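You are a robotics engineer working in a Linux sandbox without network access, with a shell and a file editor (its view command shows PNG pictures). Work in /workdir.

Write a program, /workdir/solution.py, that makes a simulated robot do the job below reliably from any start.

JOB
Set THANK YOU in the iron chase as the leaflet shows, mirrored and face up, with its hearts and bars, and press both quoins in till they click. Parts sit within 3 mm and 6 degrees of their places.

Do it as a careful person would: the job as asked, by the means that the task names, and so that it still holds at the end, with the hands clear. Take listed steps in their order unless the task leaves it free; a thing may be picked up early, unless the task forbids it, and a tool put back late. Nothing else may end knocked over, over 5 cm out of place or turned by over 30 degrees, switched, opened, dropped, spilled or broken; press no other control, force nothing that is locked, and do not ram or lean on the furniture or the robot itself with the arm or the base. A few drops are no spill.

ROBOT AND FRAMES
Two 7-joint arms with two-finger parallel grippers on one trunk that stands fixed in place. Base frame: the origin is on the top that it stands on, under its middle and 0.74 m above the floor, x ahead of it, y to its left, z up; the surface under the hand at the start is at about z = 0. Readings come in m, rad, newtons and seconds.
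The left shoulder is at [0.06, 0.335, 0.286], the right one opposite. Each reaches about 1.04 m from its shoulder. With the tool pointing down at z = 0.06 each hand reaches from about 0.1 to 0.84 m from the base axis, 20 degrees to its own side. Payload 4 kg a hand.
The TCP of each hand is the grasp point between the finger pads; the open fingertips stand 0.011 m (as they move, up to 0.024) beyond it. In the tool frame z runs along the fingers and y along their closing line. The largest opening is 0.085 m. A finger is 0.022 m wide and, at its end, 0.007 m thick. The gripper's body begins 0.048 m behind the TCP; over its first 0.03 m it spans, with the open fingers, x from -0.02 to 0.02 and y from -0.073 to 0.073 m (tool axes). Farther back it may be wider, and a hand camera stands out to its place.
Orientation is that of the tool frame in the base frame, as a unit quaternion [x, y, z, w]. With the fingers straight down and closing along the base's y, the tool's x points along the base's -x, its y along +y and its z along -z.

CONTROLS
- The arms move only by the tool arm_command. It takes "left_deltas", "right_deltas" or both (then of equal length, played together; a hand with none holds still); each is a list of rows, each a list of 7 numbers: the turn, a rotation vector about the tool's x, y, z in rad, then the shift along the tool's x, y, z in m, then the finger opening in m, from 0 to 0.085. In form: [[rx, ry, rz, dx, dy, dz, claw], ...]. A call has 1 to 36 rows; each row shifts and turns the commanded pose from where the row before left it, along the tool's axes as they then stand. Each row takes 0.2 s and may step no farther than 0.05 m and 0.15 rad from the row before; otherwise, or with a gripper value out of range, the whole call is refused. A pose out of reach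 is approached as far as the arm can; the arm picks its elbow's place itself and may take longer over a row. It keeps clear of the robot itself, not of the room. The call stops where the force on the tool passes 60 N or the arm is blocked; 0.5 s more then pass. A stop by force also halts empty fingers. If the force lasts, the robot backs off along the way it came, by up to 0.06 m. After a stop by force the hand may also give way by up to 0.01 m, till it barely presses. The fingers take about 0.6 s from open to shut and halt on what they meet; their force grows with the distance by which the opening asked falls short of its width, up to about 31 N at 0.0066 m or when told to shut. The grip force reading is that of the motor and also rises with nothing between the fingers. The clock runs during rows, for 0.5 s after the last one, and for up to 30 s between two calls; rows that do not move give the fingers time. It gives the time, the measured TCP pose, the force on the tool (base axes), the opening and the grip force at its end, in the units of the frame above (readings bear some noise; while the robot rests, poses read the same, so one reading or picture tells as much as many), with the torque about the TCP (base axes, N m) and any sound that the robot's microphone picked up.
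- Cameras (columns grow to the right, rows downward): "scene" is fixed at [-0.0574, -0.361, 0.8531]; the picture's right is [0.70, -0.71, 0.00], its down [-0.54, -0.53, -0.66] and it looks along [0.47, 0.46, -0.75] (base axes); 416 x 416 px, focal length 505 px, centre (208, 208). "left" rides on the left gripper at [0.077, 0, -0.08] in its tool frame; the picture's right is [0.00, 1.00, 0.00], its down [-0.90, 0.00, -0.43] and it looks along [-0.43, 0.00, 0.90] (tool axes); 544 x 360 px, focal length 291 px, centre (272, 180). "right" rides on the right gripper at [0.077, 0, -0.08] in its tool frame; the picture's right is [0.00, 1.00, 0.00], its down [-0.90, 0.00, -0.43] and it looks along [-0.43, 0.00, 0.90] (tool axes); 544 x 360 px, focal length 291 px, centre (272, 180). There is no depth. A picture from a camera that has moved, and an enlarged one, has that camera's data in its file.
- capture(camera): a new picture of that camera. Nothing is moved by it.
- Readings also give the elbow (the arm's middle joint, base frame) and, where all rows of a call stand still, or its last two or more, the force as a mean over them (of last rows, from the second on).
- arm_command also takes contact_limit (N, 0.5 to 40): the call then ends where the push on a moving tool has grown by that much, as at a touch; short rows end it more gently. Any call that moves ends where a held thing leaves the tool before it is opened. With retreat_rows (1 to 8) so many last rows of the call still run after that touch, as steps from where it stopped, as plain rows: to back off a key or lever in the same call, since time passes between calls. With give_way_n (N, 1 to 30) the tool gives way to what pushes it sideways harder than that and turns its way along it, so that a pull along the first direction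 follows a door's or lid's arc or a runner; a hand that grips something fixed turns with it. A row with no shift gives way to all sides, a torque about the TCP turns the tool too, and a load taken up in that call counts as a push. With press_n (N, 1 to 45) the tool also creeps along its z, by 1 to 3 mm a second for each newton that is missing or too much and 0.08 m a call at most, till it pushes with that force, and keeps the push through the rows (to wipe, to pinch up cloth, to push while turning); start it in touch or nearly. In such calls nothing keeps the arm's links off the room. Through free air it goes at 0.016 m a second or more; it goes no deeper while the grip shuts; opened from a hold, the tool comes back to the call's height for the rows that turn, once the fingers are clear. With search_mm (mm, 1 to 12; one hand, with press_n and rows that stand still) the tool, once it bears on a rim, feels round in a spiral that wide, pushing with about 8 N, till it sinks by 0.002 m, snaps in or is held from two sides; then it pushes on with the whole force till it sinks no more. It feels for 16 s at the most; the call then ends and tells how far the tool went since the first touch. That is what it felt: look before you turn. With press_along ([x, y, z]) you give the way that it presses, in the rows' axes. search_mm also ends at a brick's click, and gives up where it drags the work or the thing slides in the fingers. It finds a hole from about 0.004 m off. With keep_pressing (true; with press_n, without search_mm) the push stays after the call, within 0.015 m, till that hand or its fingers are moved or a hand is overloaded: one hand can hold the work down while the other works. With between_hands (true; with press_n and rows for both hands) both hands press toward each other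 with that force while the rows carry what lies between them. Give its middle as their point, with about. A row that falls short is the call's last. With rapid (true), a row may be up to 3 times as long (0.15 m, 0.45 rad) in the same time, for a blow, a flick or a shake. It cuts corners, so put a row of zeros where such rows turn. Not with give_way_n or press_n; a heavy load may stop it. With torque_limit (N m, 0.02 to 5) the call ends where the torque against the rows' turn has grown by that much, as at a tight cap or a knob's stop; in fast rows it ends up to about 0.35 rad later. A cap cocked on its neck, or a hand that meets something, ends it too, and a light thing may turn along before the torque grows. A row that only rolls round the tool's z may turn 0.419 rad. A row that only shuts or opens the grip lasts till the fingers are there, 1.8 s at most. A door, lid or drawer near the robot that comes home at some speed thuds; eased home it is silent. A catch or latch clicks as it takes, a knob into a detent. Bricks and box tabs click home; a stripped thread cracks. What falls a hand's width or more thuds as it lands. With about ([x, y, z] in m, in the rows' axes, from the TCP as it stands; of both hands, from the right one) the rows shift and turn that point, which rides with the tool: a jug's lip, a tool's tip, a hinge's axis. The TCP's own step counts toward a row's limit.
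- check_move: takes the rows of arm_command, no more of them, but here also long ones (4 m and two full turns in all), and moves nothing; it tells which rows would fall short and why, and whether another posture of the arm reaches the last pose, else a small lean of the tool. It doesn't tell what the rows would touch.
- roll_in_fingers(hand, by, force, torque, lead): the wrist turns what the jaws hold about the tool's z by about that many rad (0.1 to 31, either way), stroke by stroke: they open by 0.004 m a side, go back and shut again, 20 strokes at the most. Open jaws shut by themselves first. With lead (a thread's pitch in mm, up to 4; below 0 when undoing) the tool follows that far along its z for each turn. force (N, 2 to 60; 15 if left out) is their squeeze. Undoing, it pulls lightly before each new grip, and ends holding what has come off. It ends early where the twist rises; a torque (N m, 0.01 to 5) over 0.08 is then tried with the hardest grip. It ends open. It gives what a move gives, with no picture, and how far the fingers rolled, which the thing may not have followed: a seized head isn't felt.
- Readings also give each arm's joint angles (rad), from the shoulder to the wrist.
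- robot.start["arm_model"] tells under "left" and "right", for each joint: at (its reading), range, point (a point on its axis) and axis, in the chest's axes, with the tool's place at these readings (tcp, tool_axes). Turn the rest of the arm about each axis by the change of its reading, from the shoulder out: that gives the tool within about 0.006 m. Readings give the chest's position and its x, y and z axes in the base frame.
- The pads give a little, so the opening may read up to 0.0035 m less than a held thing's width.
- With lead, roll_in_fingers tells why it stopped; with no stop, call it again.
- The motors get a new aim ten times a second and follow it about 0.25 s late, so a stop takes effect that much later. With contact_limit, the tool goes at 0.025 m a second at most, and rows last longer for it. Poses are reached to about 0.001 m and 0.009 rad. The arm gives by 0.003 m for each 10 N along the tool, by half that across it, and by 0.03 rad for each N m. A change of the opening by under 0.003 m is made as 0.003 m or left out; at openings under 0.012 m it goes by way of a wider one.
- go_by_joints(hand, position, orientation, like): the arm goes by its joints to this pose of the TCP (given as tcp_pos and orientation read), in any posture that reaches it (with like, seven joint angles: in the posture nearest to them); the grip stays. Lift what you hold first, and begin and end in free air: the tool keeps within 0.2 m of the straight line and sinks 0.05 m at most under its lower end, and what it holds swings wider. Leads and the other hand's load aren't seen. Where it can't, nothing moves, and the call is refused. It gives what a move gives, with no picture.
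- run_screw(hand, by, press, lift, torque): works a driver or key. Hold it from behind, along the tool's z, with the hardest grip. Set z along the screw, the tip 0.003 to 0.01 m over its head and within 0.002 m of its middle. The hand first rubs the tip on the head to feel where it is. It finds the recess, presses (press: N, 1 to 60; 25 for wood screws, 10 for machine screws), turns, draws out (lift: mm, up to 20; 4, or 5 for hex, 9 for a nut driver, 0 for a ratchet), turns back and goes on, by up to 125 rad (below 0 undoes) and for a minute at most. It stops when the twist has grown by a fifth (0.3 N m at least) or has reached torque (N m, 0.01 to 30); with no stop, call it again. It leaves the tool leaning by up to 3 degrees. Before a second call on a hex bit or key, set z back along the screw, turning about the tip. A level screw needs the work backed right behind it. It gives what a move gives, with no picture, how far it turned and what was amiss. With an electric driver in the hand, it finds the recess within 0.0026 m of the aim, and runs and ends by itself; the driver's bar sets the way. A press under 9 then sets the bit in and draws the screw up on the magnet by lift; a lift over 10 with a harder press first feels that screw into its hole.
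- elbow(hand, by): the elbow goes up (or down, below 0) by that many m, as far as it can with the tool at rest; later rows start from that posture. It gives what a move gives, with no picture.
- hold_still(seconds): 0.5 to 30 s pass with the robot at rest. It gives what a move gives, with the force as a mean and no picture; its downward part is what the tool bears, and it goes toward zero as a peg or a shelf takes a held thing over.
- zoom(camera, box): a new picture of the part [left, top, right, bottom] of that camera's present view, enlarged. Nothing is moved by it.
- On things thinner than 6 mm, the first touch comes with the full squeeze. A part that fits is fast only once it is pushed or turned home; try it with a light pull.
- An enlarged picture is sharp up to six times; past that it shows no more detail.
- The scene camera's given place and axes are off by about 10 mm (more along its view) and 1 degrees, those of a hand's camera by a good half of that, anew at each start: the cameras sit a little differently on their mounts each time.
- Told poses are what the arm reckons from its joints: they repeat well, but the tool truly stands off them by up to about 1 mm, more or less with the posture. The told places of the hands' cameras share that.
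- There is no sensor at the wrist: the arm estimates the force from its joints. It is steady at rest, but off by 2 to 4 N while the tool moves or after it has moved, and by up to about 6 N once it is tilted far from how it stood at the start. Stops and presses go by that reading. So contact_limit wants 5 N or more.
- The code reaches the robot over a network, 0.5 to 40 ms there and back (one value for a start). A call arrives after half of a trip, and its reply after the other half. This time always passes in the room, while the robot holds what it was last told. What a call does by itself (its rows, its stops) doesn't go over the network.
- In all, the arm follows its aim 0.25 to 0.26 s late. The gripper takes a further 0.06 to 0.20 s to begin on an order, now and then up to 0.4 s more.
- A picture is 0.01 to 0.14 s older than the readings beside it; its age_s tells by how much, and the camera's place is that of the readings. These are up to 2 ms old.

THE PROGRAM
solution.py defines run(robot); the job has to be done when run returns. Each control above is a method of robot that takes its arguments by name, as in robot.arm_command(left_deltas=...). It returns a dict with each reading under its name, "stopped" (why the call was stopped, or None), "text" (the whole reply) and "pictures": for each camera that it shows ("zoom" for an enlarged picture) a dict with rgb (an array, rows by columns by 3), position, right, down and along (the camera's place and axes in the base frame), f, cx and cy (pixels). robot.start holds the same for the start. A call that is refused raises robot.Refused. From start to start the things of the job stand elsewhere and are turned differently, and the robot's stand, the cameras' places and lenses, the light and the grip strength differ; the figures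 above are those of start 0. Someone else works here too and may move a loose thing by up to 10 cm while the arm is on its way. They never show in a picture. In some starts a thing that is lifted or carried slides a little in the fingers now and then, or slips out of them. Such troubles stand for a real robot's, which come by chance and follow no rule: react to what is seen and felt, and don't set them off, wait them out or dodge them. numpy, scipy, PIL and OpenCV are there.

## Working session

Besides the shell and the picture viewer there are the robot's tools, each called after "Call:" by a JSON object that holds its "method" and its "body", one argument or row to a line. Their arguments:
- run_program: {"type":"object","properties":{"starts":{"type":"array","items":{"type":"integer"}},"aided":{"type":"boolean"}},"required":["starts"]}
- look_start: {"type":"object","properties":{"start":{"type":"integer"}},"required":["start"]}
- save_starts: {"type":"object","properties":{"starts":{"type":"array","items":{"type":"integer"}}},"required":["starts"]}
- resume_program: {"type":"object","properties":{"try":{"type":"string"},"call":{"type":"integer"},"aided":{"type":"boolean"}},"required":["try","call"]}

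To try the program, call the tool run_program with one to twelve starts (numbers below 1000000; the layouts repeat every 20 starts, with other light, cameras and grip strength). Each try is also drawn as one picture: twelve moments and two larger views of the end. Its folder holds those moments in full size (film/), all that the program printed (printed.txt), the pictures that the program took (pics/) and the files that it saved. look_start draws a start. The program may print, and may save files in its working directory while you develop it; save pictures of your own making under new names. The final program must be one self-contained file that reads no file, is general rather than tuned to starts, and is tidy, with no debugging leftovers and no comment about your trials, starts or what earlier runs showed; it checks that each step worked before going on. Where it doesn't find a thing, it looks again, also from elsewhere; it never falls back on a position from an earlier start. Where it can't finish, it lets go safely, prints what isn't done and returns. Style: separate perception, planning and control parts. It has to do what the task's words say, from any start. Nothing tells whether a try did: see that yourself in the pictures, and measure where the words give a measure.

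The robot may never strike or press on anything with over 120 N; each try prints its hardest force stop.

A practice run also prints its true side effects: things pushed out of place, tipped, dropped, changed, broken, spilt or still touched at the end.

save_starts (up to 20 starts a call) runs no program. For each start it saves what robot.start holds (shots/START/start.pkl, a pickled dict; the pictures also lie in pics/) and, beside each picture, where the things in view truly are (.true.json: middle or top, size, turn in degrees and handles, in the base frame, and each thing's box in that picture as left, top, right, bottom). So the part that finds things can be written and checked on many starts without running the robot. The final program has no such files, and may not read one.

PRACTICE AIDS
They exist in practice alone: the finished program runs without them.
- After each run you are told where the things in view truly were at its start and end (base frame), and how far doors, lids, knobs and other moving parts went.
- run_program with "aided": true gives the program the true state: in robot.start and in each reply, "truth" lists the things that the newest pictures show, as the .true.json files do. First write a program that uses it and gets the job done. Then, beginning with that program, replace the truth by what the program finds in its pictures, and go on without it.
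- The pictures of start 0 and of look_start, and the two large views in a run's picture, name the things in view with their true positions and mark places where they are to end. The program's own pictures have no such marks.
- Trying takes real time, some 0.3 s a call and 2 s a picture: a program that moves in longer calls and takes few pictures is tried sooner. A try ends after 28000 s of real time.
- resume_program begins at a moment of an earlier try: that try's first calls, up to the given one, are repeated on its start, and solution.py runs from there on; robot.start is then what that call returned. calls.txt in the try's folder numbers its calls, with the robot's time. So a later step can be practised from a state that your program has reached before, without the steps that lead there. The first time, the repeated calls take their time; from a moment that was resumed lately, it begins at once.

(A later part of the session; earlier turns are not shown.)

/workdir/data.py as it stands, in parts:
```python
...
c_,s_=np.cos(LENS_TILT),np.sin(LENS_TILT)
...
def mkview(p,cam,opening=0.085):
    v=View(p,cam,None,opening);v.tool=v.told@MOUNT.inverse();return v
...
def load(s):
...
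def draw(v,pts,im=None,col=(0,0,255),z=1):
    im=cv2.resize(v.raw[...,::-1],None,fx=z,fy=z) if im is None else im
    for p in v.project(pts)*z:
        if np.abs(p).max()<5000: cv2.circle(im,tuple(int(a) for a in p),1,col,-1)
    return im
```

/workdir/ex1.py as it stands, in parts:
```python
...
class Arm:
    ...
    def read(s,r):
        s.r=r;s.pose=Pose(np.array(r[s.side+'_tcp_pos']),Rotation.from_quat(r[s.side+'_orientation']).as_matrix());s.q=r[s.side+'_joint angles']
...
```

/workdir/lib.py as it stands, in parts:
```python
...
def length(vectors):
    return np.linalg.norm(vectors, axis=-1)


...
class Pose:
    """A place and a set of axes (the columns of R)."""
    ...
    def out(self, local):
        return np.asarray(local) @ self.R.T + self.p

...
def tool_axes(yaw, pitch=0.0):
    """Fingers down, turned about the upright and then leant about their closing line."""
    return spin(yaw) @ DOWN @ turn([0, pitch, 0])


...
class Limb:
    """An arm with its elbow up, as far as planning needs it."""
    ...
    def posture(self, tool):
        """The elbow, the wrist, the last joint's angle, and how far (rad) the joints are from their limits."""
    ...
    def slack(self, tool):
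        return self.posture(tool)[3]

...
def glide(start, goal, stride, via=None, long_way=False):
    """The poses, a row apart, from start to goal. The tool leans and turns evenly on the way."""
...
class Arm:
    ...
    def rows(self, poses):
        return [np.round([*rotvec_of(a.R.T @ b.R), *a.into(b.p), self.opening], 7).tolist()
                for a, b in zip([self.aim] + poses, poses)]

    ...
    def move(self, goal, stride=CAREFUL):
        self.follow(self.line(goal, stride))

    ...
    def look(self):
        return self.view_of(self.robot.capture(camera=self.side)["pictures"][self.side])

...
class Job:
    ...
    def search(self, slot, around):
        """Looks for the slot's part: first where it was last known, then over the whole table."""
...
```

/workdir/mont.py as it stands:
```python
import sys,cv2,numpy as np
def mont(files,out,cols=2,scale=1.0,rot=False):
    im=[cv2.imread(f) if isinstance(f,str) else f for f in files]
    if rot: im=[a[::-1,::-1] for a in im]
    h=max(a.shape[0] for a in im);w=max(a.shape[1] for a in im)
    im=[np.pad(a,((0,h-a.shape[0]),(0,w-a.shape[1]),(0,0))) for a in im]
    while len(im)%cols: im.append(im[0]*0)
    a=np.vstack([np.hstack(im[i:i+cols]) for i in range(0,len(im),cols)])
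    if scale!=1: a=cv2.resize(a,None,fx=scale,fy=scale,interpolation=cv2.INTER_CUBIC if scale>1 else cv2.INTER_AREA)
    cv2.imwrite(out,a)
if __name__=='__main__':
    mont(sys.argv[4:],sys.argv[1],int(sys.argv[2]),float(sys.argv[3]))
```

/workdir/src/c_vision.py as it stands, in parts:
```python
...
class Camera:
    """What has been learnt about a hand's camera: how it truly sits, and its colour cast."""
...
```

```bash
cd /workdir && python3 - <<'E'
from data import *
ims=[]
def circ(c,r,z): 
    a=np.linspace(0,2*np.pi,60);return np.c_[c[0]+r*np.cos(a),c[1]+r*np.sin(a),np.full(60,z)]
for s,ks in((3,(8,9)),(9,(2,3)),(9,(8,9))):
    d=load(s)
    for k in ks:
        v=d['S'][k];im=None
        for c,r,z,col in(((0,0),.055,0,(0,0,255)),((0,0),.03,.15,(0,255,0)),((.06,.33),.047,0,(0,0,255)),((.06,-.33),.047,0,(0,0,255))):
            im=draw(v,circ(c,r,z),im,col,z=1.4)
        ims.append(im)
    print([(t['name'],t['centre'],t['yaw']) for t in d['truth'] if t['centre'][0]<0.12])
mont(ims,'v/a.png',2)
E
```

```text
[('heart block', [0.074, 0.243, 0.012], -177.0), ('heart block', [0.107, 0.047, 0.012], 37.0)]
[('letter n block', [-0.008, 0.121, 0.012], 171.0), ('long bar', [0.018, -0.162, 0.008], 127.0)]
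[('letter n block', [-0.008, 0.121, 0.012], 171.0), ('long bar', [0.018, -0.162, 0.008], 127.0)]
```

View /workdir/v/a.png

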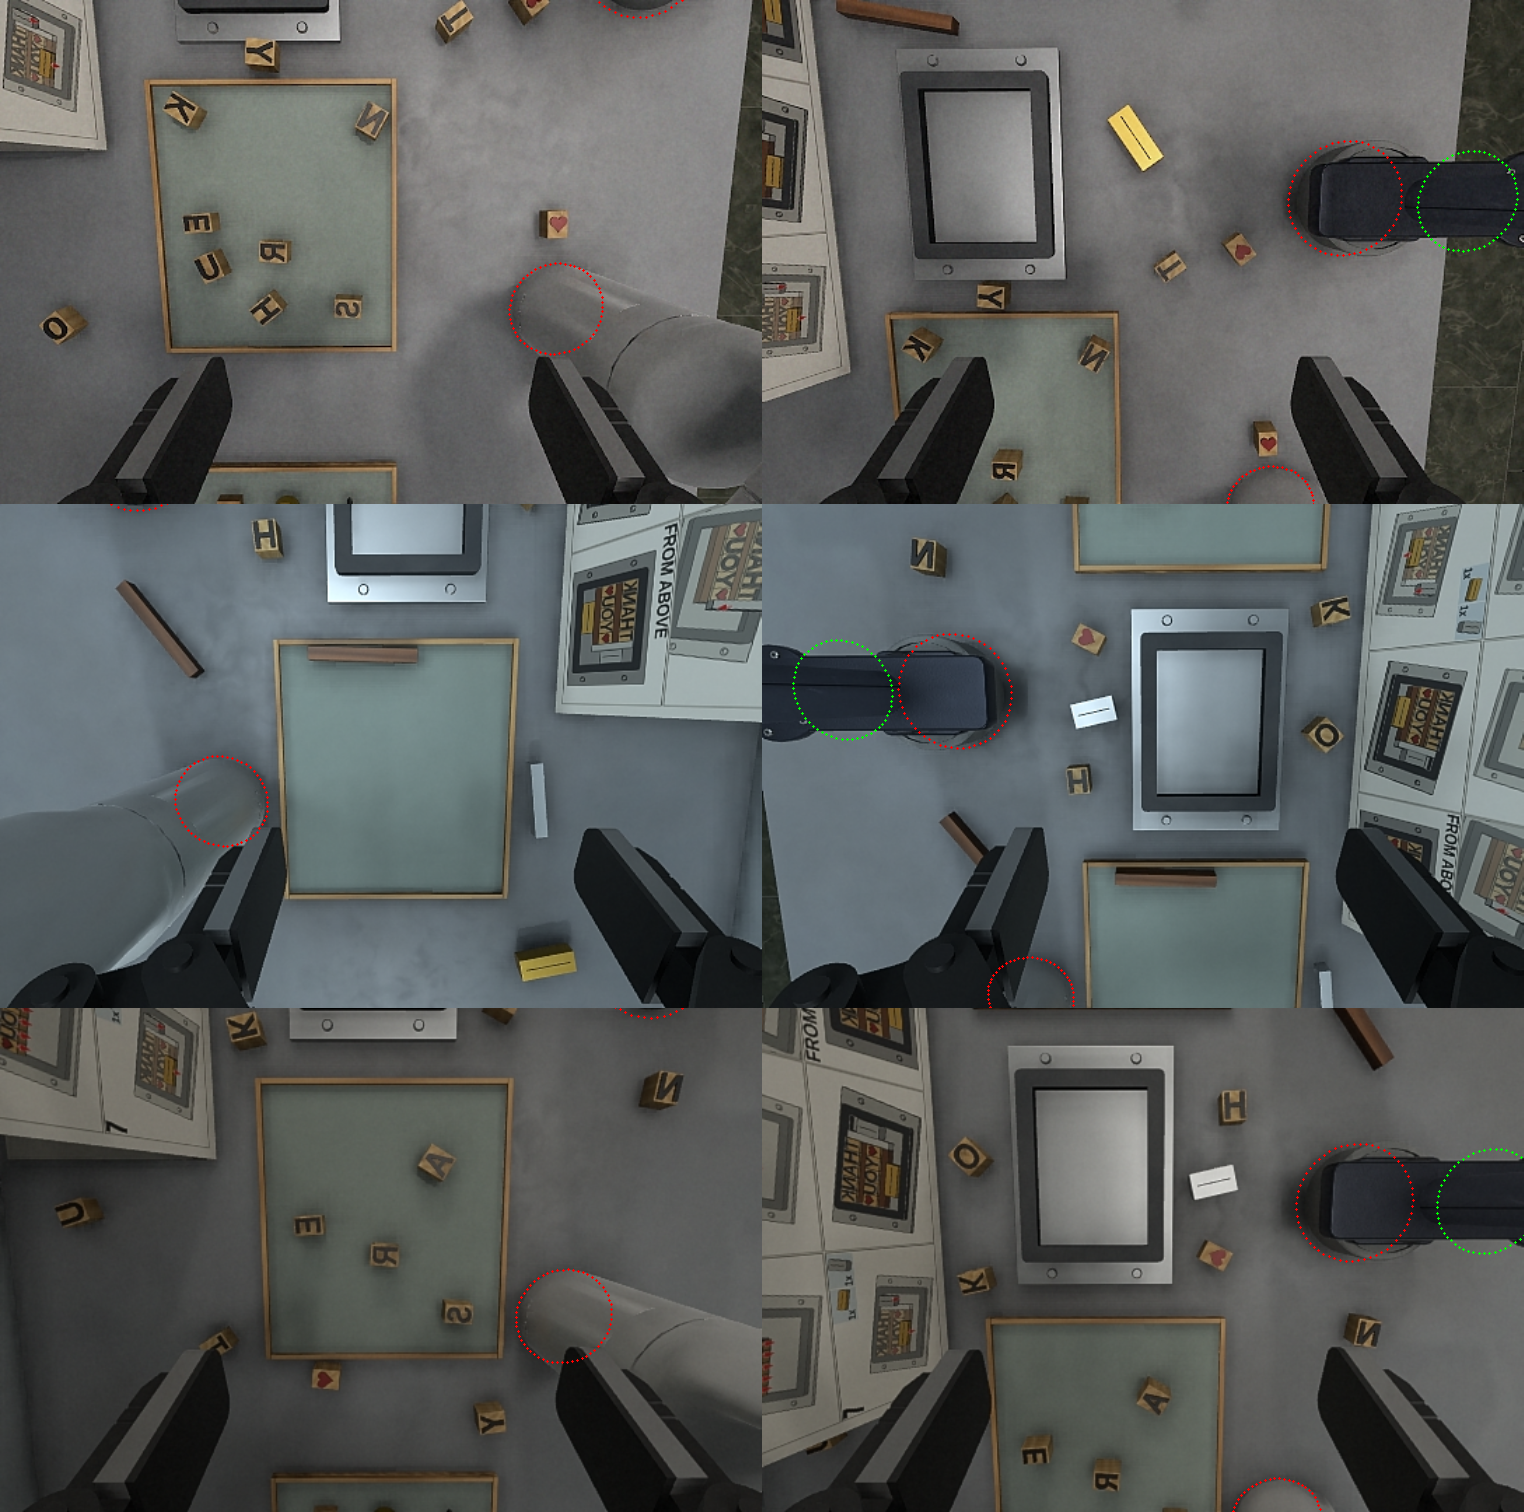

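```bash
cd /workdir && cat > ex6.py <<'E'
import pickle
np.set_printoptions(precision=2,suppress=True,linewidth=200)
def run(robot):
    J=Job(robot);L,R=J.arms;sc=J.scene;out=[];V=[]
    R.move(Pose(np.array([0.4,-0.45,0.32]),tool_axes(-np.pi/2)),0.04)
    for p,yaw,pitch in (((0.3,0.2,0.3),3.6,-0.7),((0.3,0.15,0.15),3.6,-0.6),((0.33,0.0,0.3),3.14,-0.7),((0.3,0.2,0.3),0.6,1.3),((0.25,0.2,0.2),0.8,1.2)):
        try: L.move(Pose(np.array(p),tool_axes(yaw,pitch)),0.04)
        except Trouble as t: print(t)
        v=L.look();V.append((v.raw,v.told,v.f,v.centre))
    L.move(Pose(np.array([0.33,0.1,0.15]),tool_axes(np.pi/2)),0.04)
    rng=np.random.default_rng(0)
    while len(out)<260:
        p=np.array([rng.uniform(-0.03,0.3),rng.uniform(-0.33,0.6),0.04])
        goal=Pose(p,tool_axes(rng.uniform(-np.pi,np.pi),rng.uniform(-1,1)))
        sl=L.limb.slack(goal)
        if sl<-0.25 or length(p[:2])<0.09 or length(p[:2]-[0.06,0.33])<0.08 or length(p[:2]-[0.06,-0.33])<0.08: continue
        if length(p[:2]-[0.06,0.33])>0.2 and length(p[:2])>0.2 and rng.random()<0.7: continue
        best=max((glide(L.aim,goal,0.04,via,lw) for via in (None,np.array([0.3,0.4,0.1]),np.array([0.2,0.1,0.1]),np.array([0.35,0.55,0.1])) for lw in (0,1)),key=lambda P:min(L.limb.slack(q) for q in P)-0.001*len(P))
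        step=-(-len(best)//36)
        r=robot.check_move(left_deltas=L.rows(best[::-step][::-1]))
        out.append((goal,min(L.limb.slack(q) for q in best),sl,len(best[::-step]),r['text']))
    pickle.dump((V,[(g.p,g.R,a,b,n,t) for g,a,b,n,t in out]),open('probe.pkl','wb')) if 0 else pickle.dump(([(a,b.p,b.R,c,d) for a,b,c,d in V],[(g.p,g.R,a,b,n,t) for g,a,b,n,t in out]),open('probe.pkl','wb'))
    print(out[0][-1][:600])
E
cat lib.py ex6.py > solution.py
```

```text
(no output)
```

Call:
{"method": "run_program", "body": {
  "starts": [3]
}}

```text
start 3: the program ran to its end; ended at 32 s after 272 calls; force stops 0; side effects: none; picture: runs/013_start3/film.png
truly, at the start (base frame, m): letter k block middle [0.414, 0.139, 0.017], turned -123.0 degrees; letter n block middle [0.246, 0.149, 0.017], turned -30.0 degrees; letter a block middle [0.448, 0.445, 0.012], turned 50.0 degrees; letter h block middle [0.347, 0.322, 0.017], turned 129.0 degrees; letter t block middle [0.173, 0.063, 0.012], turned -54.0 degrees; heart block middle [0.074, 0.243, 0.012], turned -177.0 degrees; letter u block middle [0.398, 0.281, 0.017], turned -158.0 degrees; letter o block middle [0.55, 0.34, 0.012], turned -140.0 degrees; letter y block middle [0.343, 0.091, 0.012], turned 85.0 degrees; heart block middle [0.107, 0.047, 0.012], turned 37.0 degrees; long bar middle [0.416, -0.164, 0.008], turned -9.0 degrees; long bar middle [0.293, -0.36, 0.013], turned -157.0 degrees; side bar middle [0.414, -0.288, 0.013], turned -103.0 degrees; long brass quoin middle [0.205, -0.056, 0.01], turned 125.0 degrees; type forme leaflet middle [0.592, -0.038, 0.133], turned -90.0 degrees; letter r block middle [0.338, 0.267, 0.017], turned -94.0 degrees
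truly, at the end (base frame, m): letter n block middle [0.246, 0.149, 0.017], turned -30.0 degrees; letter a block middle [0.448, 0.445, 0.012], turned 50.0 degrees; letter h block middle [0.347, 0.322, 0.017], turned 129.0 degrees; letter t block middle [0.173, 0.063, 0.012], turned -54.0 degrees; heart block middle [0.074, 0.243, 0.012], turned -177.0 degrees; letter y block middle [0.343, 0.091, 0.012], turned 85.0 degrees; heart block middle [0.107, 0.047, 0.012], turned 37.0 degrees; long bar middle [0.416, -0.164, 0.008], turned -9.0 degrees; long bar middle [0.293, -0.36, 0.013], turned -157.0 degrees; side bar middle [0.414, -0.288, 0.013], turned -103.0 degrees; short steel quoin middle [0.164, -0.209, 0.01], turned -155.0 degrees; long brass quoin middle [0.205, -0.056, 0.01], turned 125.0 degrees; wood type tray middle [0.338, 0.24, 0.005], turned -90.0 degrees; letter e block middle [0.406, 0.24, 0.017], turned -86.0 degrees; letter r block middle [0.338, 0.267, 0.017], turned -94.0 degrees; letter s block middle [0.27, 0.321, 0.017], turned -94.0 degrees
the left arm did not arrive (out of reach)
the left arm did not arrive (out of reach)
the left arm did not arrive (out of reach)
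left hand would fall short: row 9, 10, 11, 12, 13, 14, 15, 16 (row 9: joint 1 at its end (1 is at the shoulder); short by 0.009 m and 0.07 rad; another posture of the arm reaches the last pose)
```

```bash
cd /workdir && python3 - <<'E'
from data import *
import re,collections
V,O=pickle.load(open('runs/013_start3/probe.pkl','rb'))
def circ(c,r,z): 
    a=np.linspace(0,2*np.pi,60);return np.c_[c[0]+r*np.cos(a),c[1]+r*np.sin(a),np.full(60,z)]
ims=[]
for raw,p,R,f,c in V:
    v=mkview(dict(rgb=raw,position=p,right=R[:,0],down=R[:,1],along=R[:,2],f=f,cx=c[0],cy=c[1]),Camera());im=None
    for c,r,z,col in(((0,0),.055,0,(0,0,255)),((0,0),.03,.1,(0,255,0)),((0,0),.03,.2,(0,255,0)),((0,0),.03,.3,(0,255,0))):
        im=draw(v,circ(c,r,z),im,col,z=1.3)
    ims.append(im)
mont(ims,'v/a.png',2)
L=Limb('left',np.array([.06,.33,.286]))
rows=[]
for p,R,a,b,n,t in O:
    ok='every row is in reach' in t
    why=re.search(r'\(row (\d+): ([^;]*)',t)
    rows.append((a,ok,why and why.group(2)[:50],why and int(why.group(1))/n,p[:2],Pose(p,R)))
for lo,hi in((-9,-.2),(-.2,-.1),(-.1,0),(0,.06),(.06,.15),(.15,9)):
    r=[x for x in rows if lo<x[0]<=hi];print(lo,hi,len(r),collections.Counter(x[2] for x in r))
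for x in rows:
    if x[0]>0 and not x[1]:
        e,w,tw,sl=L.posture(x[5]);print('%.2f'%x[0],x[2],'%.2f'%x[3],x[4],'wrist',w,'tw %.1f'%tw,'bear %.0f'%np.degrees(np.arctan2(w[1]-.33,w[0]-.06)))
E
```

```text
-9 -0.2 106 Counter({'joint 1, 4 at its end (1 is at the shoulder)': 42, 'joint 4 at its end (1 is at the shoulder)': 32, 'joint 1 at its end (1 is at the shoulder)': 16, 'joint 3, 4 at its end (1 is at the shoulder)': 10, 'joint 1, 7 at its end (1 is at the shoulder)': 2, None: 1, 'joint 1, 4, 7 at its end (1 is at the shoulder)': 1, 'joint 6, 7 at its end (1 is at the shoulder)': 1, "the arm would meet the robot's body": 1})
-0.2 -0.1 36 Counter({'joint 1 at its end (1 is at the shoulder)': 19, 'joint 3, 4 at its end (1 is at the shoulder)': 7, 'joint 1, 4 at its end (1 is at the shoulder)': 4, "the arm would meet the robot's body": 1, None: 1, 'joint 1, 4, 7 at its end (1 is at the shoulder)': 1, 'joint 4 at its end (1 is at the shoulder)': 1, 'joint 1, 3, 4 at its end (1 is at the shoulder)': 1, 'joint 1, 7 at its end (1 is at the shoulder)': 1})
-0.1 0 16 Counter({'joint 1 at its end (1 is at the shoulder)': 8, None: 6, "the arm would meet the robot's body": 1, 'joint 3, 4 at its end (1 is at the shoulder)': 1})
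0 0.06 13 Counter({'joint 1 at its end (1 is at the shoulder)': 10, None: 3})
0.06 0.15 18 Counter({'joint 1 at its end (1 is at the shoulder)': 14, None: 4})
0.15 9 71 Counter({'joint 1 at its end (1 is at the shoulder)': 59, None: 12})
0.31 joint 1 at its end (1 is at the shoulder) 0.56 [ 0.18 -0.08] wrist [ 0.43 -0.01  0.22] tw 0.4 bear -43
0.11 joint 1 at its end (1 is at the shoulder) 0.21 [0.2  0.03] wrist [ 0.11 -0.07  0.32] tw 2.7 bear -83
0.06 joint 1 at its end (1 is at the shoulder) 0.36 [ 0.14 -0.04] wrist [ 0.36 -0.06  0.26] tw -2.7 bear -52
0.29 joint 1 at its end (1 is at the shoulder) 0.19 [ 0.1  -0.15] wrist [ 0.06 -0.17  0.35] tw 2.3 bear -90
0.13 joint 1 at its end (1 is at the shoulder) 0.17 [ 0.29 -0.19] wrist [ 0.07 -0.15  0.26] tw 2.5 bear -89
0.32 joint 1 at its end (1 is at the shoulder) 0.17 [ 0.21 -0.32] wrist [ 0.21 -0.31  0.35] tw -0.2 bear -77
0.30 joint 1 at its end (1 is at the shoulder) 0.33 [ 0.14 -0.01] wrist [ 0.25 -0.01  0.33] tw 0.6 bear -61
0.32 joint 1 at its end (1 is at the shoulder) 0.22 [ 0.19 -0.15] wrist [ 0.25 -0.12  0.34] tw -1.7 bear -67
0.26 joint 1 at its end (1 is at the shoulder) 0.22 [-0.01  0.13] wrist [-0.01 -0.05  0.29] tw 0.1 bear -101
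0.31 joint 1 at its end (1 is at the shoulder) 0.33 [ 0.19 -0.03] wrist [ 0.19 -0.06  0.35] tw -0.5 bear -72
0.31 joint 1 at its end (1 is at the shoulder) 0.17 [-0.02 -0.15] wrist [ 0.17 -0.22  0.28] tw 0.7 bear -79
0.33 joint 1 at its end (1 is at the shoulder) 0.23 [ 0.28 -0.24] wrist [ 0.39 -0.24  0.33] tw 1.0 bear -60
0.07 joint 1 at its end (1 is at the shoulder) 0.19 [ 0.06 -0.19] wrist [ 0.07 -0.15  0.35] tw 2.7 bear -89
0.30 joint 1 at its end (1 is at the shoulder) 0.19 [ 0.16 -0.21] wrist [ 0.26 -0.15  0.33] tw 1.3 bear -68
0.20 joint 1 at its end (1 is at the shoulder) 0.33 [0.14 0.04] wrist [0.15 0.02 0.35] tw -0.0 bear -75
0.33 joint 1 at its end (1 is at the shoulder) 0.22 [ 0.11 -0.16] wrist [ 0.13 -0.29  0.32] tw 0.1 bear -83
0.01 joint 1 at its end (1 is at the shoulder) 0.16 [ 0.05 -0.08] wrist [ 0.22 -0.25  0.24] tw -2.8 bear -75
0.30 joint 1 at its end (1 is at the shoulder) 0.17 [ 0.01 -0.21] wrist [ 0.06 -0.25  0.34] tw 0.9 bear -90
0.32 joint 1 at its end (1 is at the shoulder) 0.36 [ 0.27 -0.12] wrist [ 0.45 -0.08  0.29] tw 0.7 bear -47
0.32 joint 1 at its end (1 is at the shoulder) 0.23 [ 0.25 -0.16] wrist [ 0.3  -0.17  0.35] tw -2.3 bear -64
0.29 joint 1 at its end (1 is at the shoulder) 0.36 [ 0.16 -0.  ] wrist [ 0.22 -0.02  0.34] tw -2.5 bear -66
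0.36 joint 1 at its end (1 is at the shoulder) 0.40 [0.25 0.03] wrist [ 0.3  -0.09  0.32] tw -0.1 bear -60
0.29 joint 1 at its end (1 is at the shoulder) 0.22 [0.15 0.08] wrist [ 0.01 -0.13  0.21] tw -0.2 bear -96
0.03 joint 1 at its end (1 is at the shoulder) 0.43 [0.1  0.13] wrist [0.07 0.06 0.34] tw -0.2 bear -89
0.29 joint 1 at its end (1 is at the shoulder) 0.18 [-0.02 -0.11] wrist [ 0.04 -0.18  0.34] tw 0.6 bear -92
0.28 joint 1 at its end (1 is at the shoulder) 0.20 [0.15 0.01] wrist [-0.05 -0.14  0.22] tw -0.3 bear -103
0.13 joint 1 at its end (1 is at the shoulder) 0.22 [0.02 0.17] wrist [-0.15  0.03  0.25] tw -0.1 bear -125
0.32 joint 1 at its end (1 is at the shoulder) 0.18 [ 0.28 -0.27] wrist [ 0.12 -0.32  0.3 ] tw -1.1 bear -85
0.04 joint 1 at its end (1 is at the shoulder) 0.50 [0.16 0.06] wrist [0.17 0.08 0.35] tw -1.3 bear -66
0.31 joint 1 at its end (1 is at the shoulder) 0.23 [-0.02 -0.11] wrist [ 0.21 -0.14  0.25] tw 0.5 bear -73
0.11 joint 1 at its end (1 is at the shoulder) 0.25 [0.1  0.02] wrist [-0.06  0.01  0.31] tw -0.4 bear -110
0.13 joint 1 at its end (1 is at the shoulder) 0.15 [ 0.23 -0.09] wrist [ 0.07 -0.28  0.22] tw 2.7 bear -89
0.32 joint 1 at its end (1 is at the shoulder) 0.18 [ 0.3  -0.29] wrist [ 0.31 -0.29  0.35] tw 1.9 bear -68
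0.16 joint 1 at its end (1 is at the shoulder) 0.31 [ 0.26 -0.07] wrist [ 0.26 -0.07  0.35] tw -2.6 bear -63
0.30 joint 1 at its end (1 is at the shoulder) 0.13 [ 0.2  -0.23] wrist [ 0.11 -0.26  0.34] tw 2.0 bear -85
0.28 joint 1 at its end (1 is at the shoulder) 0.17 [-0.03 -0.15] wrist [-0.07 -0.14  0.35] tw 1.9 bear -106
0.07 joint 1 at its end (1 is at the shoulder) 1.00 [0.15 0.08] wrist [0.26 0.12 0.33] tw 0.4 bear -47
0.31 joint 1 at its end (1 is at the shoulder) 0.22 [ 0.08 -0.1 ] wrist [ 0.1  -0.22  0.33] tw 0.1 bear -86
0.26 joint 1 at its end (1 is at the shoulder) 0.37 [ 0.25 -0.18] wrist [ 0.34 -0.05  0.31] tw 1.0 bear -54
0.12 joint 1 at its end (1 is at the shoulder) 0.18 [ 0.01 -0.12] wrist [-0.13 -0.03  0.3 ] tw 2.4 bear -118
0.33 joint 1 at its end (1 is at the shoulder) 0.12 [ 0.12 -0.1 ] wrist [ 0.09 -0.28  0.29] tw -0.2 bear -87
0.14 joint 1 at its end (1 is at the shoulder) 0.23 [0.12 0.01] wrist [-0.12 -0.03  0.22] tw -0.2 bear -117
0.28 joint 1 at its end (1 is at the shoulder) 0.25 [ 0.12 -0.08] wrist [ 0.07 -0.08  0.35] tw 1.8 bear -89
0.06 joint 1 at its end (1 is at the shoulder) 0.30 [0.11 0.01] wrist [0.02 0.04 0.34] tw 2.4 bear -97
0.05 joint 1 at its end (1 is at the shoulder) 0.23 [0.11 0.04] wrist [-0.04  0.04  0.31] tw -0.3 bear -109
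0.33 joint 1 at its end (1 is at the shoulder) 0.25 [ 0.09 -0.09] wrist [ 0.33 -0.16  0.22] tw 0.4 bear -61
0.15 joint 1 at its end (1 is at the shoulder) 0.30 [ 0.1  -0.02] wrist [0.03 0.01 0.34] tw 1.9 bear -94
0.05 joint 1 at its end (1 is at the shoulder) 0.24 [ 0.07 -0.08] wrist [ 0.06 -0.06  0.35] tw -2.7 bear -89
0.31 joint 1 at its end (1 is at the shoulder) 0.20 [ 0.03 -0.09] wrist [ 0.12 -0.23  0.3 ] tw 0.3 bear -84
0.18 joint 1 at its end (1 is at the shoulder) 0.18 [-0.02 -0.13] wrist [-0.07 -0.34  0.26] tw -0.0 bear -101
0.30 joint 1 at its end (1 is at the shoulder) 0.20 [ 0.09 -0.16] wrist [ 0.1  -0.13  0.35] tw -0.4 bear -86
0.23 joint 1 at its end (1 is at the shoulder) 0.15 [ 0.11 -0.07] wrist [-0.1  -0.09  0.27] tw -0.4 bear -111
0.31 joint 1 at its end (1 is at the shoulder) 0.18 [ 0.14 -0.29] wrist [ 0.25 -0.21  0.32] tw 1.4 bear -71
0.28 joint 1 at its end (1 is at the shoulder) 0.18 [ 0.11 -0.08] wrist [ 0.01 -0.1   0.33] tw -0.8 bear -97
0.29 joint 1 at its end (1 is at the shoulder) 0.80 [0.16 0.02] wrist [0.32 0.06 0.3 ] tw 0.4 bear -46
0.35 joint 1 at its end (1 is at the shoulder) 0.22 [ 0.13 -0.07] wrist [ 0.3  -0.23  0.24] tw 0.3 bear -66
0.27 joint 1 at its end (1 is at the shoulder) 0.14 [ 0.08 -0.18] wrist [-0.11 -0.14  0.28] tw -0.7 bear -110
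0.32 joint 1 at its end (1 is at the shoulder) 0.21 [ 0.23 -0.26] wrist [ 0.3  -0.25  0.34] tw 1.2 bear -67
0.07 joint 1 at its end (1 is at the shoulder) 0.12 [ 0.19 -0.29] wrist [ 0.29 -0.34  0.33] tw -2.5 bear -71
0.36 joint 1 at its end (1 is at the shoulder) 0.43 [0.29 0.09] wrist [ 0.4  -0.06  0.28] tw -0.1 bear -49
0.05 joint 1 at its end (1 is at the shoulder) 0.43 [0.16 0.04] wrist [0.14 0.06 0.35] tw 1.0 bear -74
0.29 joint 1 at its end (1 is at the shoulder) 0.20 [ 0.07 -0.15] wrist [ 0.03 -0.16  0.35] tw -1.1 bear -94
0.04 joint 1 at its end (1 is at the shoulder) 0.31 [0.09 0.03] wrist [0.05 0.05 0.35] tw -1.4 bear -92
0.13 joint 1 at its end (1 is at the shoulder) 0.44 [ 0.11 -0.12] wrist [ 0.27 -0.01  0.28] tw -2.7 bear -59
0.34 joint 1 at its end (1 is at the shoulder) 0.29 [0.17 0.09] wrist [ 0.24 -0.14  0.24] tw -0.0 bear -69
0.28 joint 1 at its end (1 is at the shoulder) 0.22 [0.07 0.09] wrist [-0.07 -0.12  0.21] tw -0.1 bear -106
0.17 joint 1 at its end (1 is at the shoulder) 0.29 [0.11 0.19] wrist [0.11 0.01 0.3 ] tw -0.0 bear -82
0.29 joint 1 at its end (1 is at the shoulder) 0.17 [ 0.11 -0.27] wrist [ 0.31 -0.31  0.28] tw 0.9 bear -69
0.28 joint 1 at its end (1 is at the shoulder) 0.25 [ 0.14 -0.04] wrist [ 0.11 -0.06  0.35] tw 2.2 bear -83
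0.15 joint 1 at its end (1 is at the shoulder) 0.83 [0.17 0.23] wrist [0.26 0.09 0.3 ] tw -0.0 bear -50
0.30 joint 1 at its end (1 is at the shoulder) 0.41 [ 0.27 -0.06] wrist [ 0.34 -0.01  0.34] tw 1.1 bear -51
0.27 joint 1 at its end (1 is at the shoulder) 0.18 [-0.01 -0.1 ] wrist [-0.03 -0.09  0.35] tw 1.4 bear -102
0.13 joint 1 at its end (1 is at the shoulder) 0.20 [ 0.09 -0.1 ] wrist [ 0.32 -0.15  0.24] tw -2.7 bear -62
0.24 joint 1 at its end (1 is at the shoulder) 0.13 [-0.02 -0.19] wrist [-0.24 -0.15  0.25] tw -0.7 bear -122
0.34 joint 1 at its end (1 is at the shoulder) 0.12 [ 0.2  -0.16] wrist [ 0.09 -0.33  0.27] tw -0.5 bear -88
0.33 joint 1 at its end (1 is at the shoulder) 0.22 [ 0.24 -0.2 ] wrist [ 0.24 -0.2   0.35] tw 0.8 bear -71
0.29 joint 1 at its end (1 is at the shoulder) 0.18 [ 0.06 -0.18] wrist [ 0.07 -0.15  0.35] tw -0.2 bear -89
0.34 joint 1 at its end (1 is at the shoulder) 0.20 [ 0.28 -0.26] wrist [ 0.29 -0.25  0.35] tw -1.5 bear -68
0.03 joint 1 at its end (1 is at the shoulder) 0.20 [ 0.1  -0.11] wrist [ 0.12 -0.14  0.35] tw -2.8 bear -83
0.29 joint 1 at its end (1 is at the shoulder) 0.37 [ 0.24 -0.05] wrist [ 0.26 -0.02  0.35] tw 1.8 bear -59
0.14 joint 1 at its end (1 is at the shoulder) 0.80 [0.18 0.07] wrist [0.25 0.09 0.34] tw -2.5 bear -52
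0.32 joint 1 at its end (1 is at the shoulder) 0.25 [0.06 0.12] wrist [ 0.19 -0.07  0.25] tw 0.1 bear -72
0.32 joint 1 at its end (1 is at the shoulder) 0.22 [0.1 0.1] wrist [ 0.25 -0.09  0.24] tw 0.1 bear -66
```

View /workdir/v/a.png

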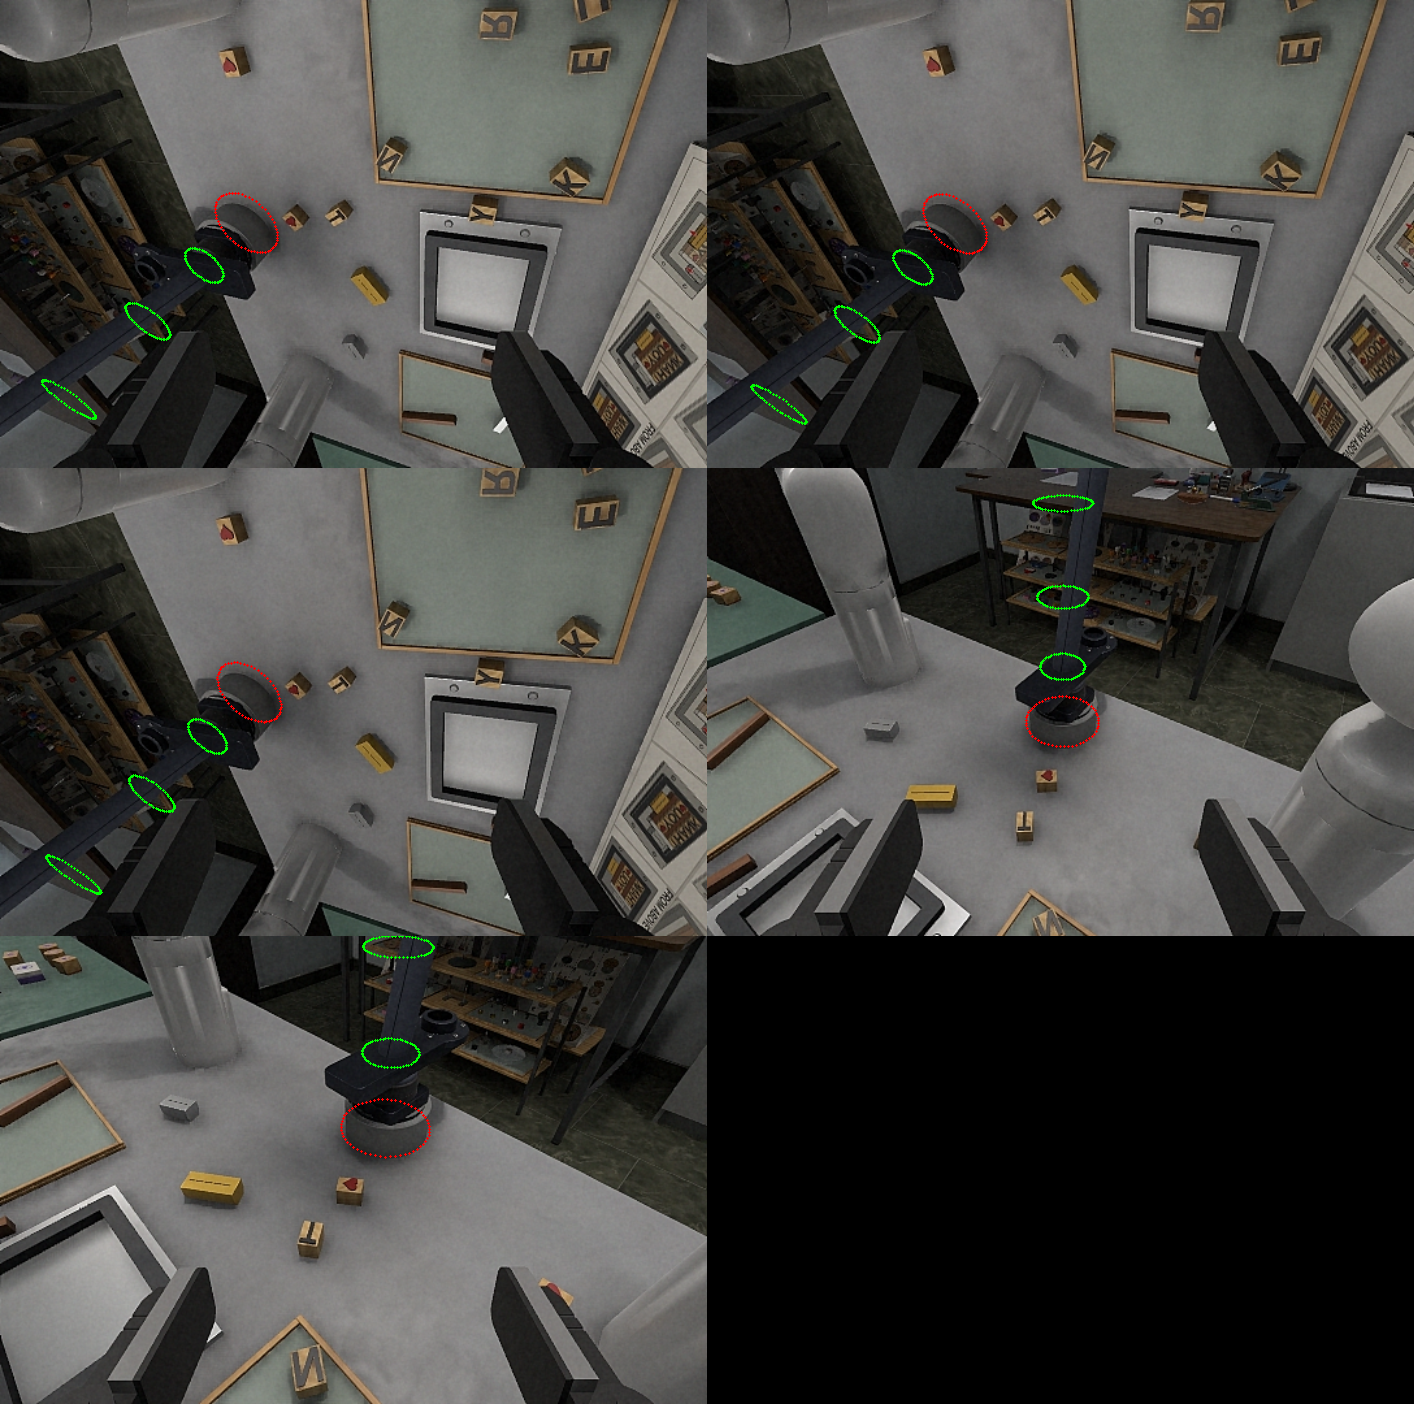

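```bash
cd /workdir && python3 - <<'E'
s=open('ex6.py').read()
a=s.index("    for p,yaw,pitch in (((0.3");b=s.index("    L.move(Pose(np.array([0.33,0.1,0.15])")
blk=s[a:b]
s=s[:a]+s[b:]
s=s.replace("sl<-0.25","sl<-0.1").replace("    print(out[0][-1][:600])\n","")
s+='''    def q(): return np.array(robot.hold_still(seconds=0.5)['left_joint angles'])
    q0=q();home=L.aim;print(q0)
    L.move(Pose(np.array([0.4163,0.1954,0.34]),tool_axes(0)),0.04);print(q())
'''+blk.replace("v=L.look();V.append((v.raw,v.told,v.f,v.centre))","print(q())")+'''    L.move(home,0.04);print('home',q())
    for k in range(2):
        try:
            r=robot.go_by_joints(hand='left',position=home.p.tolist(),orientation=Rotation.from_matrix(home.R).as_quat().tolist(),like=q0.tolist());print(r['time'],r['stopped'],np.array(r['left_joint angles']),r['left_tcp_pos'])
        except robot.Refused as e: print('refused',e)
    for by in (0.3,):
        r=robot.elbow(hand='left',by=by);print('elbow',np.array(r['left_joint angles']))
'''
open('ex6.py','w').write(s)
E
cat lib.py ex6.py > solution.py
```

```text
(no output)
```

Call:
{"method": "run_program", "body": {
  "starts": [3]
}}

```text
start 3: the program ran to its end; ended at 49 s after 280 calls; force stops 0; side effects: none; picture: runs/014_start3/film.png
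truly, at the start (base frame, m): letter k block middle [0.414, 0.139, 0.017], turned -123.0 degrees; letter n block middle [0.246, 0.149, 0.017], turned -30.0 degrees; letter a block middle [0.448, 0.445, 0.012], turned 50.0 degrees; letter h block middle [0.347, 0.322, 0.017], turned 129.0 degrees; letter t block middle [0.173, 0.063, 0.012], turned -54.0 degrees; heart block middle [0.074, 0.243, 0.012], turned -177.0 degrees; letter u block middle [0.398, 0.281, 0.017], turned -158.0 degrees; letter o block middle [0.55, 0.34, 0.012], turned -140.0 degrees; letter y block middle [0.343, 0.091, 0.012], turned 85.0 degrees; heart block middle [0.107, 0.047, 0.012], turned 37.0 degrees; long bar middle [0.416, -0.164, 0.008], turned -9.0 degrees; long bar middle [0.293, -0.36, 0.013], turned -157.0 degrees; side bar middle [0.414, -0.288, 0.013], turned -103.0 degrees; long brass quoin middle [0.205, -0.056, 0.01], turned 125.0 degrees; type forme leaflet middle [0.592, -0.038, 0.133], turned -90.0 degrees; letter r block middle [0.338, 0.267, 0.017], turned -94.0 degrees
truly, at the end (base frame, m): letter k block middle [0.414, 0.139, 0.017], turned -123.0 degrees; letter n block middle [0.246, 0.149, 0.017], turned -30.0 degrees; letter a block middle [0.448, 0.445, 0.012], turned 50.0 degrees; letter h block middle [0.347, 0.322, 0.017], turned 129.0 degrees; letter t block middle [0.173, 0.063, 0.012], turned -54.0 degrees; heart block middle [0.074, 0.243, 0.012], turned -177.0 degrees; letter u block middle [0.398, 0.281, 0.017], turned -158.0 degrees; letter o block middle [0.55, 0.34, 0.012], turned -140.0 degrees; letter y block middle [0.343, 0.091, 0.012], turned 85.0 degrees; heart block middle [0.107, 0.047, 0.012], turned 37.0 degrees; long bar middle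 [0.416, -0.164, 0.008], turned -9.0 degrees; long bar middle [0.293, -0.36, 0.013], turned -157.0 degrees; side bar middle [0.414, -0.288, 0.013], turned -103.0 degrees; long brass quoin middle [0.205, -0.056, 0.01], turned 125.0 degrees; wood type tray middle [0.338, 0.24, 0.005], turned -90.0 degrees; letter e block middle [0.406, 0.24, 0.017], turned -86.0 degrees
[ 3.06 -0.49  2.14  2.07  0.55  0.87  0.34]
[ 2.52 -0.71  1.36  1.59  0.7   1.68  2.02]
the left arm did not arrive (out of reach)
[ 2.7  -1.32  0.84  1.64  0.73  2.05  3.06]
the left arm did not arrive (out of reach)
[ 2.71 -1.33  0.84  1.66  0.73  2.04  3.07]
the left arm did not arrive (out of reach)
[ 2.72 -1.33  0.83  1.66  0.73  2.05  3.06]
[ 2.34 -1.34  1.58  1.71  0.04  1.63  1.63]
[ 2.14 -1.39  1.7   2.05  0.23  1.27  1.66]
home [ 3.06 -0.49  2.14  2.06  0.54  0.87  0.35]
47.0 None [ 3.03 -0.52  2.08  2.07  0.59  0.89  0.29] [0.33, 0.0998, 0.1495]
47.7 None [ 3.03 -0.52  2.08  2.07  0.59  0.89  0.29] [0.3301, 0.0997, 0.1496]
elbow [ 3.05 -0.5   2.12  2.07  0.56  0.88  0.32]
```

```bash
cd /workdir && cat > pr.py <<'E'
from data import *
import re,collections
V,O=pickle.load(open(sorted(glob.glob('runs/*_start3/probe.pkl'))[-1],'rb'))
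L=Limb('left',np.array([.06,.33,.286]))
rows=[]
for p,R,a,b,n,t in O:
    ok='every row is in reach' in t
    why=re.search(r'\(row (\d+): ([^;(]*)',t)
    rows.append((a,ok,why and why.group(2)[:50],why and int(why.group(1))/n,p[:2],Pose(p,R)))
for lo,hi in((-9,-.1),(-.1,0),(0,.06),(.06,.15),(.15,9)):
    r=[x for x in rows if lo<x[0]<=hi];print(lo,hi,len(r),dict(collections.Counter(x[2] for x in r)))
for x in [x for x in rows if x[0]>0 and not x[1]][:45]:
        e,w,tw,sl=L.posture(x[5]);print('%.2f'%x[0],x[2][-14:],'%.2f'%x[3],x[4],'w',w,'tw %.1f'%tw,'b %.0f'%np.degrees(np.arctan2(w[1]-.33,w[0]-.06)))
E
python3 pr.py
```

```text
-9 -0.1 6 {'joint 3, 4 at its end ': 2, 'joint 1 at its end ': 4}
-0.1 0 45 {'joint 1 at its end ': 24, None: 16, "the arm would meet the robot's body": 2, 'joint 3, 4 at its end ': 2, 'joint 1, 4 at its end ': 1}
0 0.06 35 {'joint 1 at its end ': 22, None: 11, "the arm would meet the robot's body": 1, 'joint 1, 7 at its end ': 1}
0.06 0.15 34 {'joint 1 at its end ': 23, None: 11}
0.15 9 140 {'joint 1 at its end ': 117, None: 23}
0.31  1 at its end  0.56 [ 0.18 -0.08] w [ 0.43 -0.01  0.22] tw 0.4 b -43
0.11  1 at its end  0.21 [0.2  0.03] w [ 0.11 -0.07  0.32] tw 2.7 b -83
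0.06  1 at its end  0.36 [ 0.14 -0.04] w [ 0.36 -0.06  0.26] tw -2.7 b -52
0.29  1 at its end  0.22 [0.02 0.09] w [ 0.07 -0.06  0.31] tw 0.1 b -89
0.32  1 at its end  0.14 [ 0.16 -0.05] w [ 0.08 -0.21  0.3 ] tw -0.3 b -88
0.29  1 at its end  0.29 [0.28 0.01] w [ 0.22 -0.04  0.34] tw 2.2 b -67
0.32  1 at its end  0.17 [ 0.21 -0.32] w [ 0.21 -0.31  0.35] tw -0.2 b -77
0.02  1 at its end  0.24 [ 0.15 -0.06] w [ 0.31 -0.16  0.29] tw -2.8 b -63
0.30  1 at its end  0.21 [ 0.25 -0.1 ] w [ 0.19 -0.18  0.33] tw 2.4 b -76
0.32  1 at its end  0.22 [ 0.19 -0.15] w [ 0.25 -0.12  0.34] tw -1.7 b -67
0.26  1 at its end  0.22 [-0.01  0.13] w [-0.01 -0.05  0.29] tw 0.1 b -101
0.31  1 at its end  0.33 [ 0.19 -0.03] w [ 0.19 -0.06  0.35] tw -0.5 b -72
0.04  1 at its end  0.30 [ 0.26 -0.25] w [ 0.3  -0.09  0.3 ] tw -1.9 b -60
0.30  1 at its end  0.65 [ 0.13 -0.09] w [0.36 0.02 0.22] tw 0.3 b -46
0.01  1 at its end  0.33 [ 0.1  -0.11] w [ 0.1  -0.03  0.34] tw -0.5 b -83
0.31  1 at its end  0.17 [-0.02 -0.15] w [ 0.17 -0.22  0.28] tw 0.7 b -79
0.33  1 at its end  0.23 [ 0.28 -0.24] w [ 0.39 -0.24  0.33] tw 1.0 b -60
0.20  1 at its end  0.25 [0.18 0.  ] w [ 0.02 -0.03  0.3 ] tw -0.4 b -96
0.29  1 at its end  0.22 [ 0.17 -0.15] w [ 0.17 -0.15  0.35] tw 2.1 b -77
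0.16  1 at its end  0.21 [ 0.07 -0.07] w [ 0.1  -0.11  0.35] tw -2.6 b -85
0.00  1 at its end  0.67 [0.14 0.  ] w [0.21 0.08 0.33] tw -2.5 b -58
0.10  1 at its end  0.57 [0.15 0.03] w [0.19 0.07 0.34] tw -2.0 b -63
0.29  1 at its end  0.30 [ 0.08 -0.05] w [ 0.15 -0.03  0.34] tw -2.0 b -76
0.30  1 at its end  0.19 [ 0.16 -0.21] w [ 0.26 -0.15  0.33] tw 1.3 b -68
0.20  1 at its end  0.33 [0.14 0.04] w [0.15 0.02 0.35] tw -0.0 b -75
0.33  1 at its end  0.22 [ 0.11 -0.16] w [ 0.13 -0.29  0.32] tw 0.1 b -83
0.01  1 at its end  0.16 [ 0.05 -0.08] w [ 0.22 -0.25  0.24] tw -2.8 b -75
0.30  1 at its end  0.17 [ 0.01 -0.21] w [ 0.06 -0.25  0.34] tw 0.9 b -90
0.32  1 at its end  0.36 [ 0.27 -0.12] w [ 0.45 -0.08  0.29] tw 0.7 b -47
0.32  1 at its end  0.23 [ 0.25 -0.16] w [ 0.3  -0.17  0.35] tw -2.3 b -64
0.08  1 at its end  0.33 [0.07 0.07] w [-0.01  0.03  0.34] tw -0.4 b -104
0.14  1 at its end  0.20 [-0.03  0.12] w [-0.21 -0.02  0.25] tw -0.1 b -127
0.13  1 at its end  0.43 [0.2 0.3] w [0.23 0.07 0.25] tw 0.0 b -57
0.24  1 at its end  0.10 [ 0.16 -0.22] w [ 0.04 -0.36  0.29] tw -0.6 b -92
0.29  1 at its end  0.19 [ 0.23 -0.07] w [ 0.13 -0.12  0.33] tw 2.3 b -81
0.26  1 at its end  0.17 [ 0.18 -0.01] w [-0.05 -0.1   0.22] tw -0.3 b -105
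0.28  1 at its end  0.33 [ 0.07 -0.08] w [ 0.2  -0.04  0.32] tw 0.7 b -69
0.31  1 at its end  0.25 [ 0.13 -0.1 ] w [ 0.15 -0.14  0.35] tw 0.2 b -79
0.34  1 at its end  0.27 [ 0.25 -0.08] w [ 0.45 -0.16  0.26] tw 0.4 b -51
0.29  1 at its end  0.18 [-0.02 -0.11] w [ 0.04 -0.18  0.34] tw 0.6 b -92
0.26  1 at its end  0.20 [ 0.06 -0.13] w [ 0.02 -0.08  0.34] tw 1.0 b -95
0.38  1 at its end  0.20 [ 0.28 -0.04] w [ 0.29 -0.17  0.32] tw -0.3 b -65
0.31  1 at its end  0.17 [ 0.  -0.2] w [ 0.05 -0.34  0.31] tw 0.3 b -91
0.04  1 at its end  0.50 [0.24 0.11] w [0.18 0.08 0.34] tw -0.8 b -64
0.35  1 at its end  0.40 [ 0.29 -0.01] w [ 0.3  -0.04  0.35] tw -0.1 b -57
```

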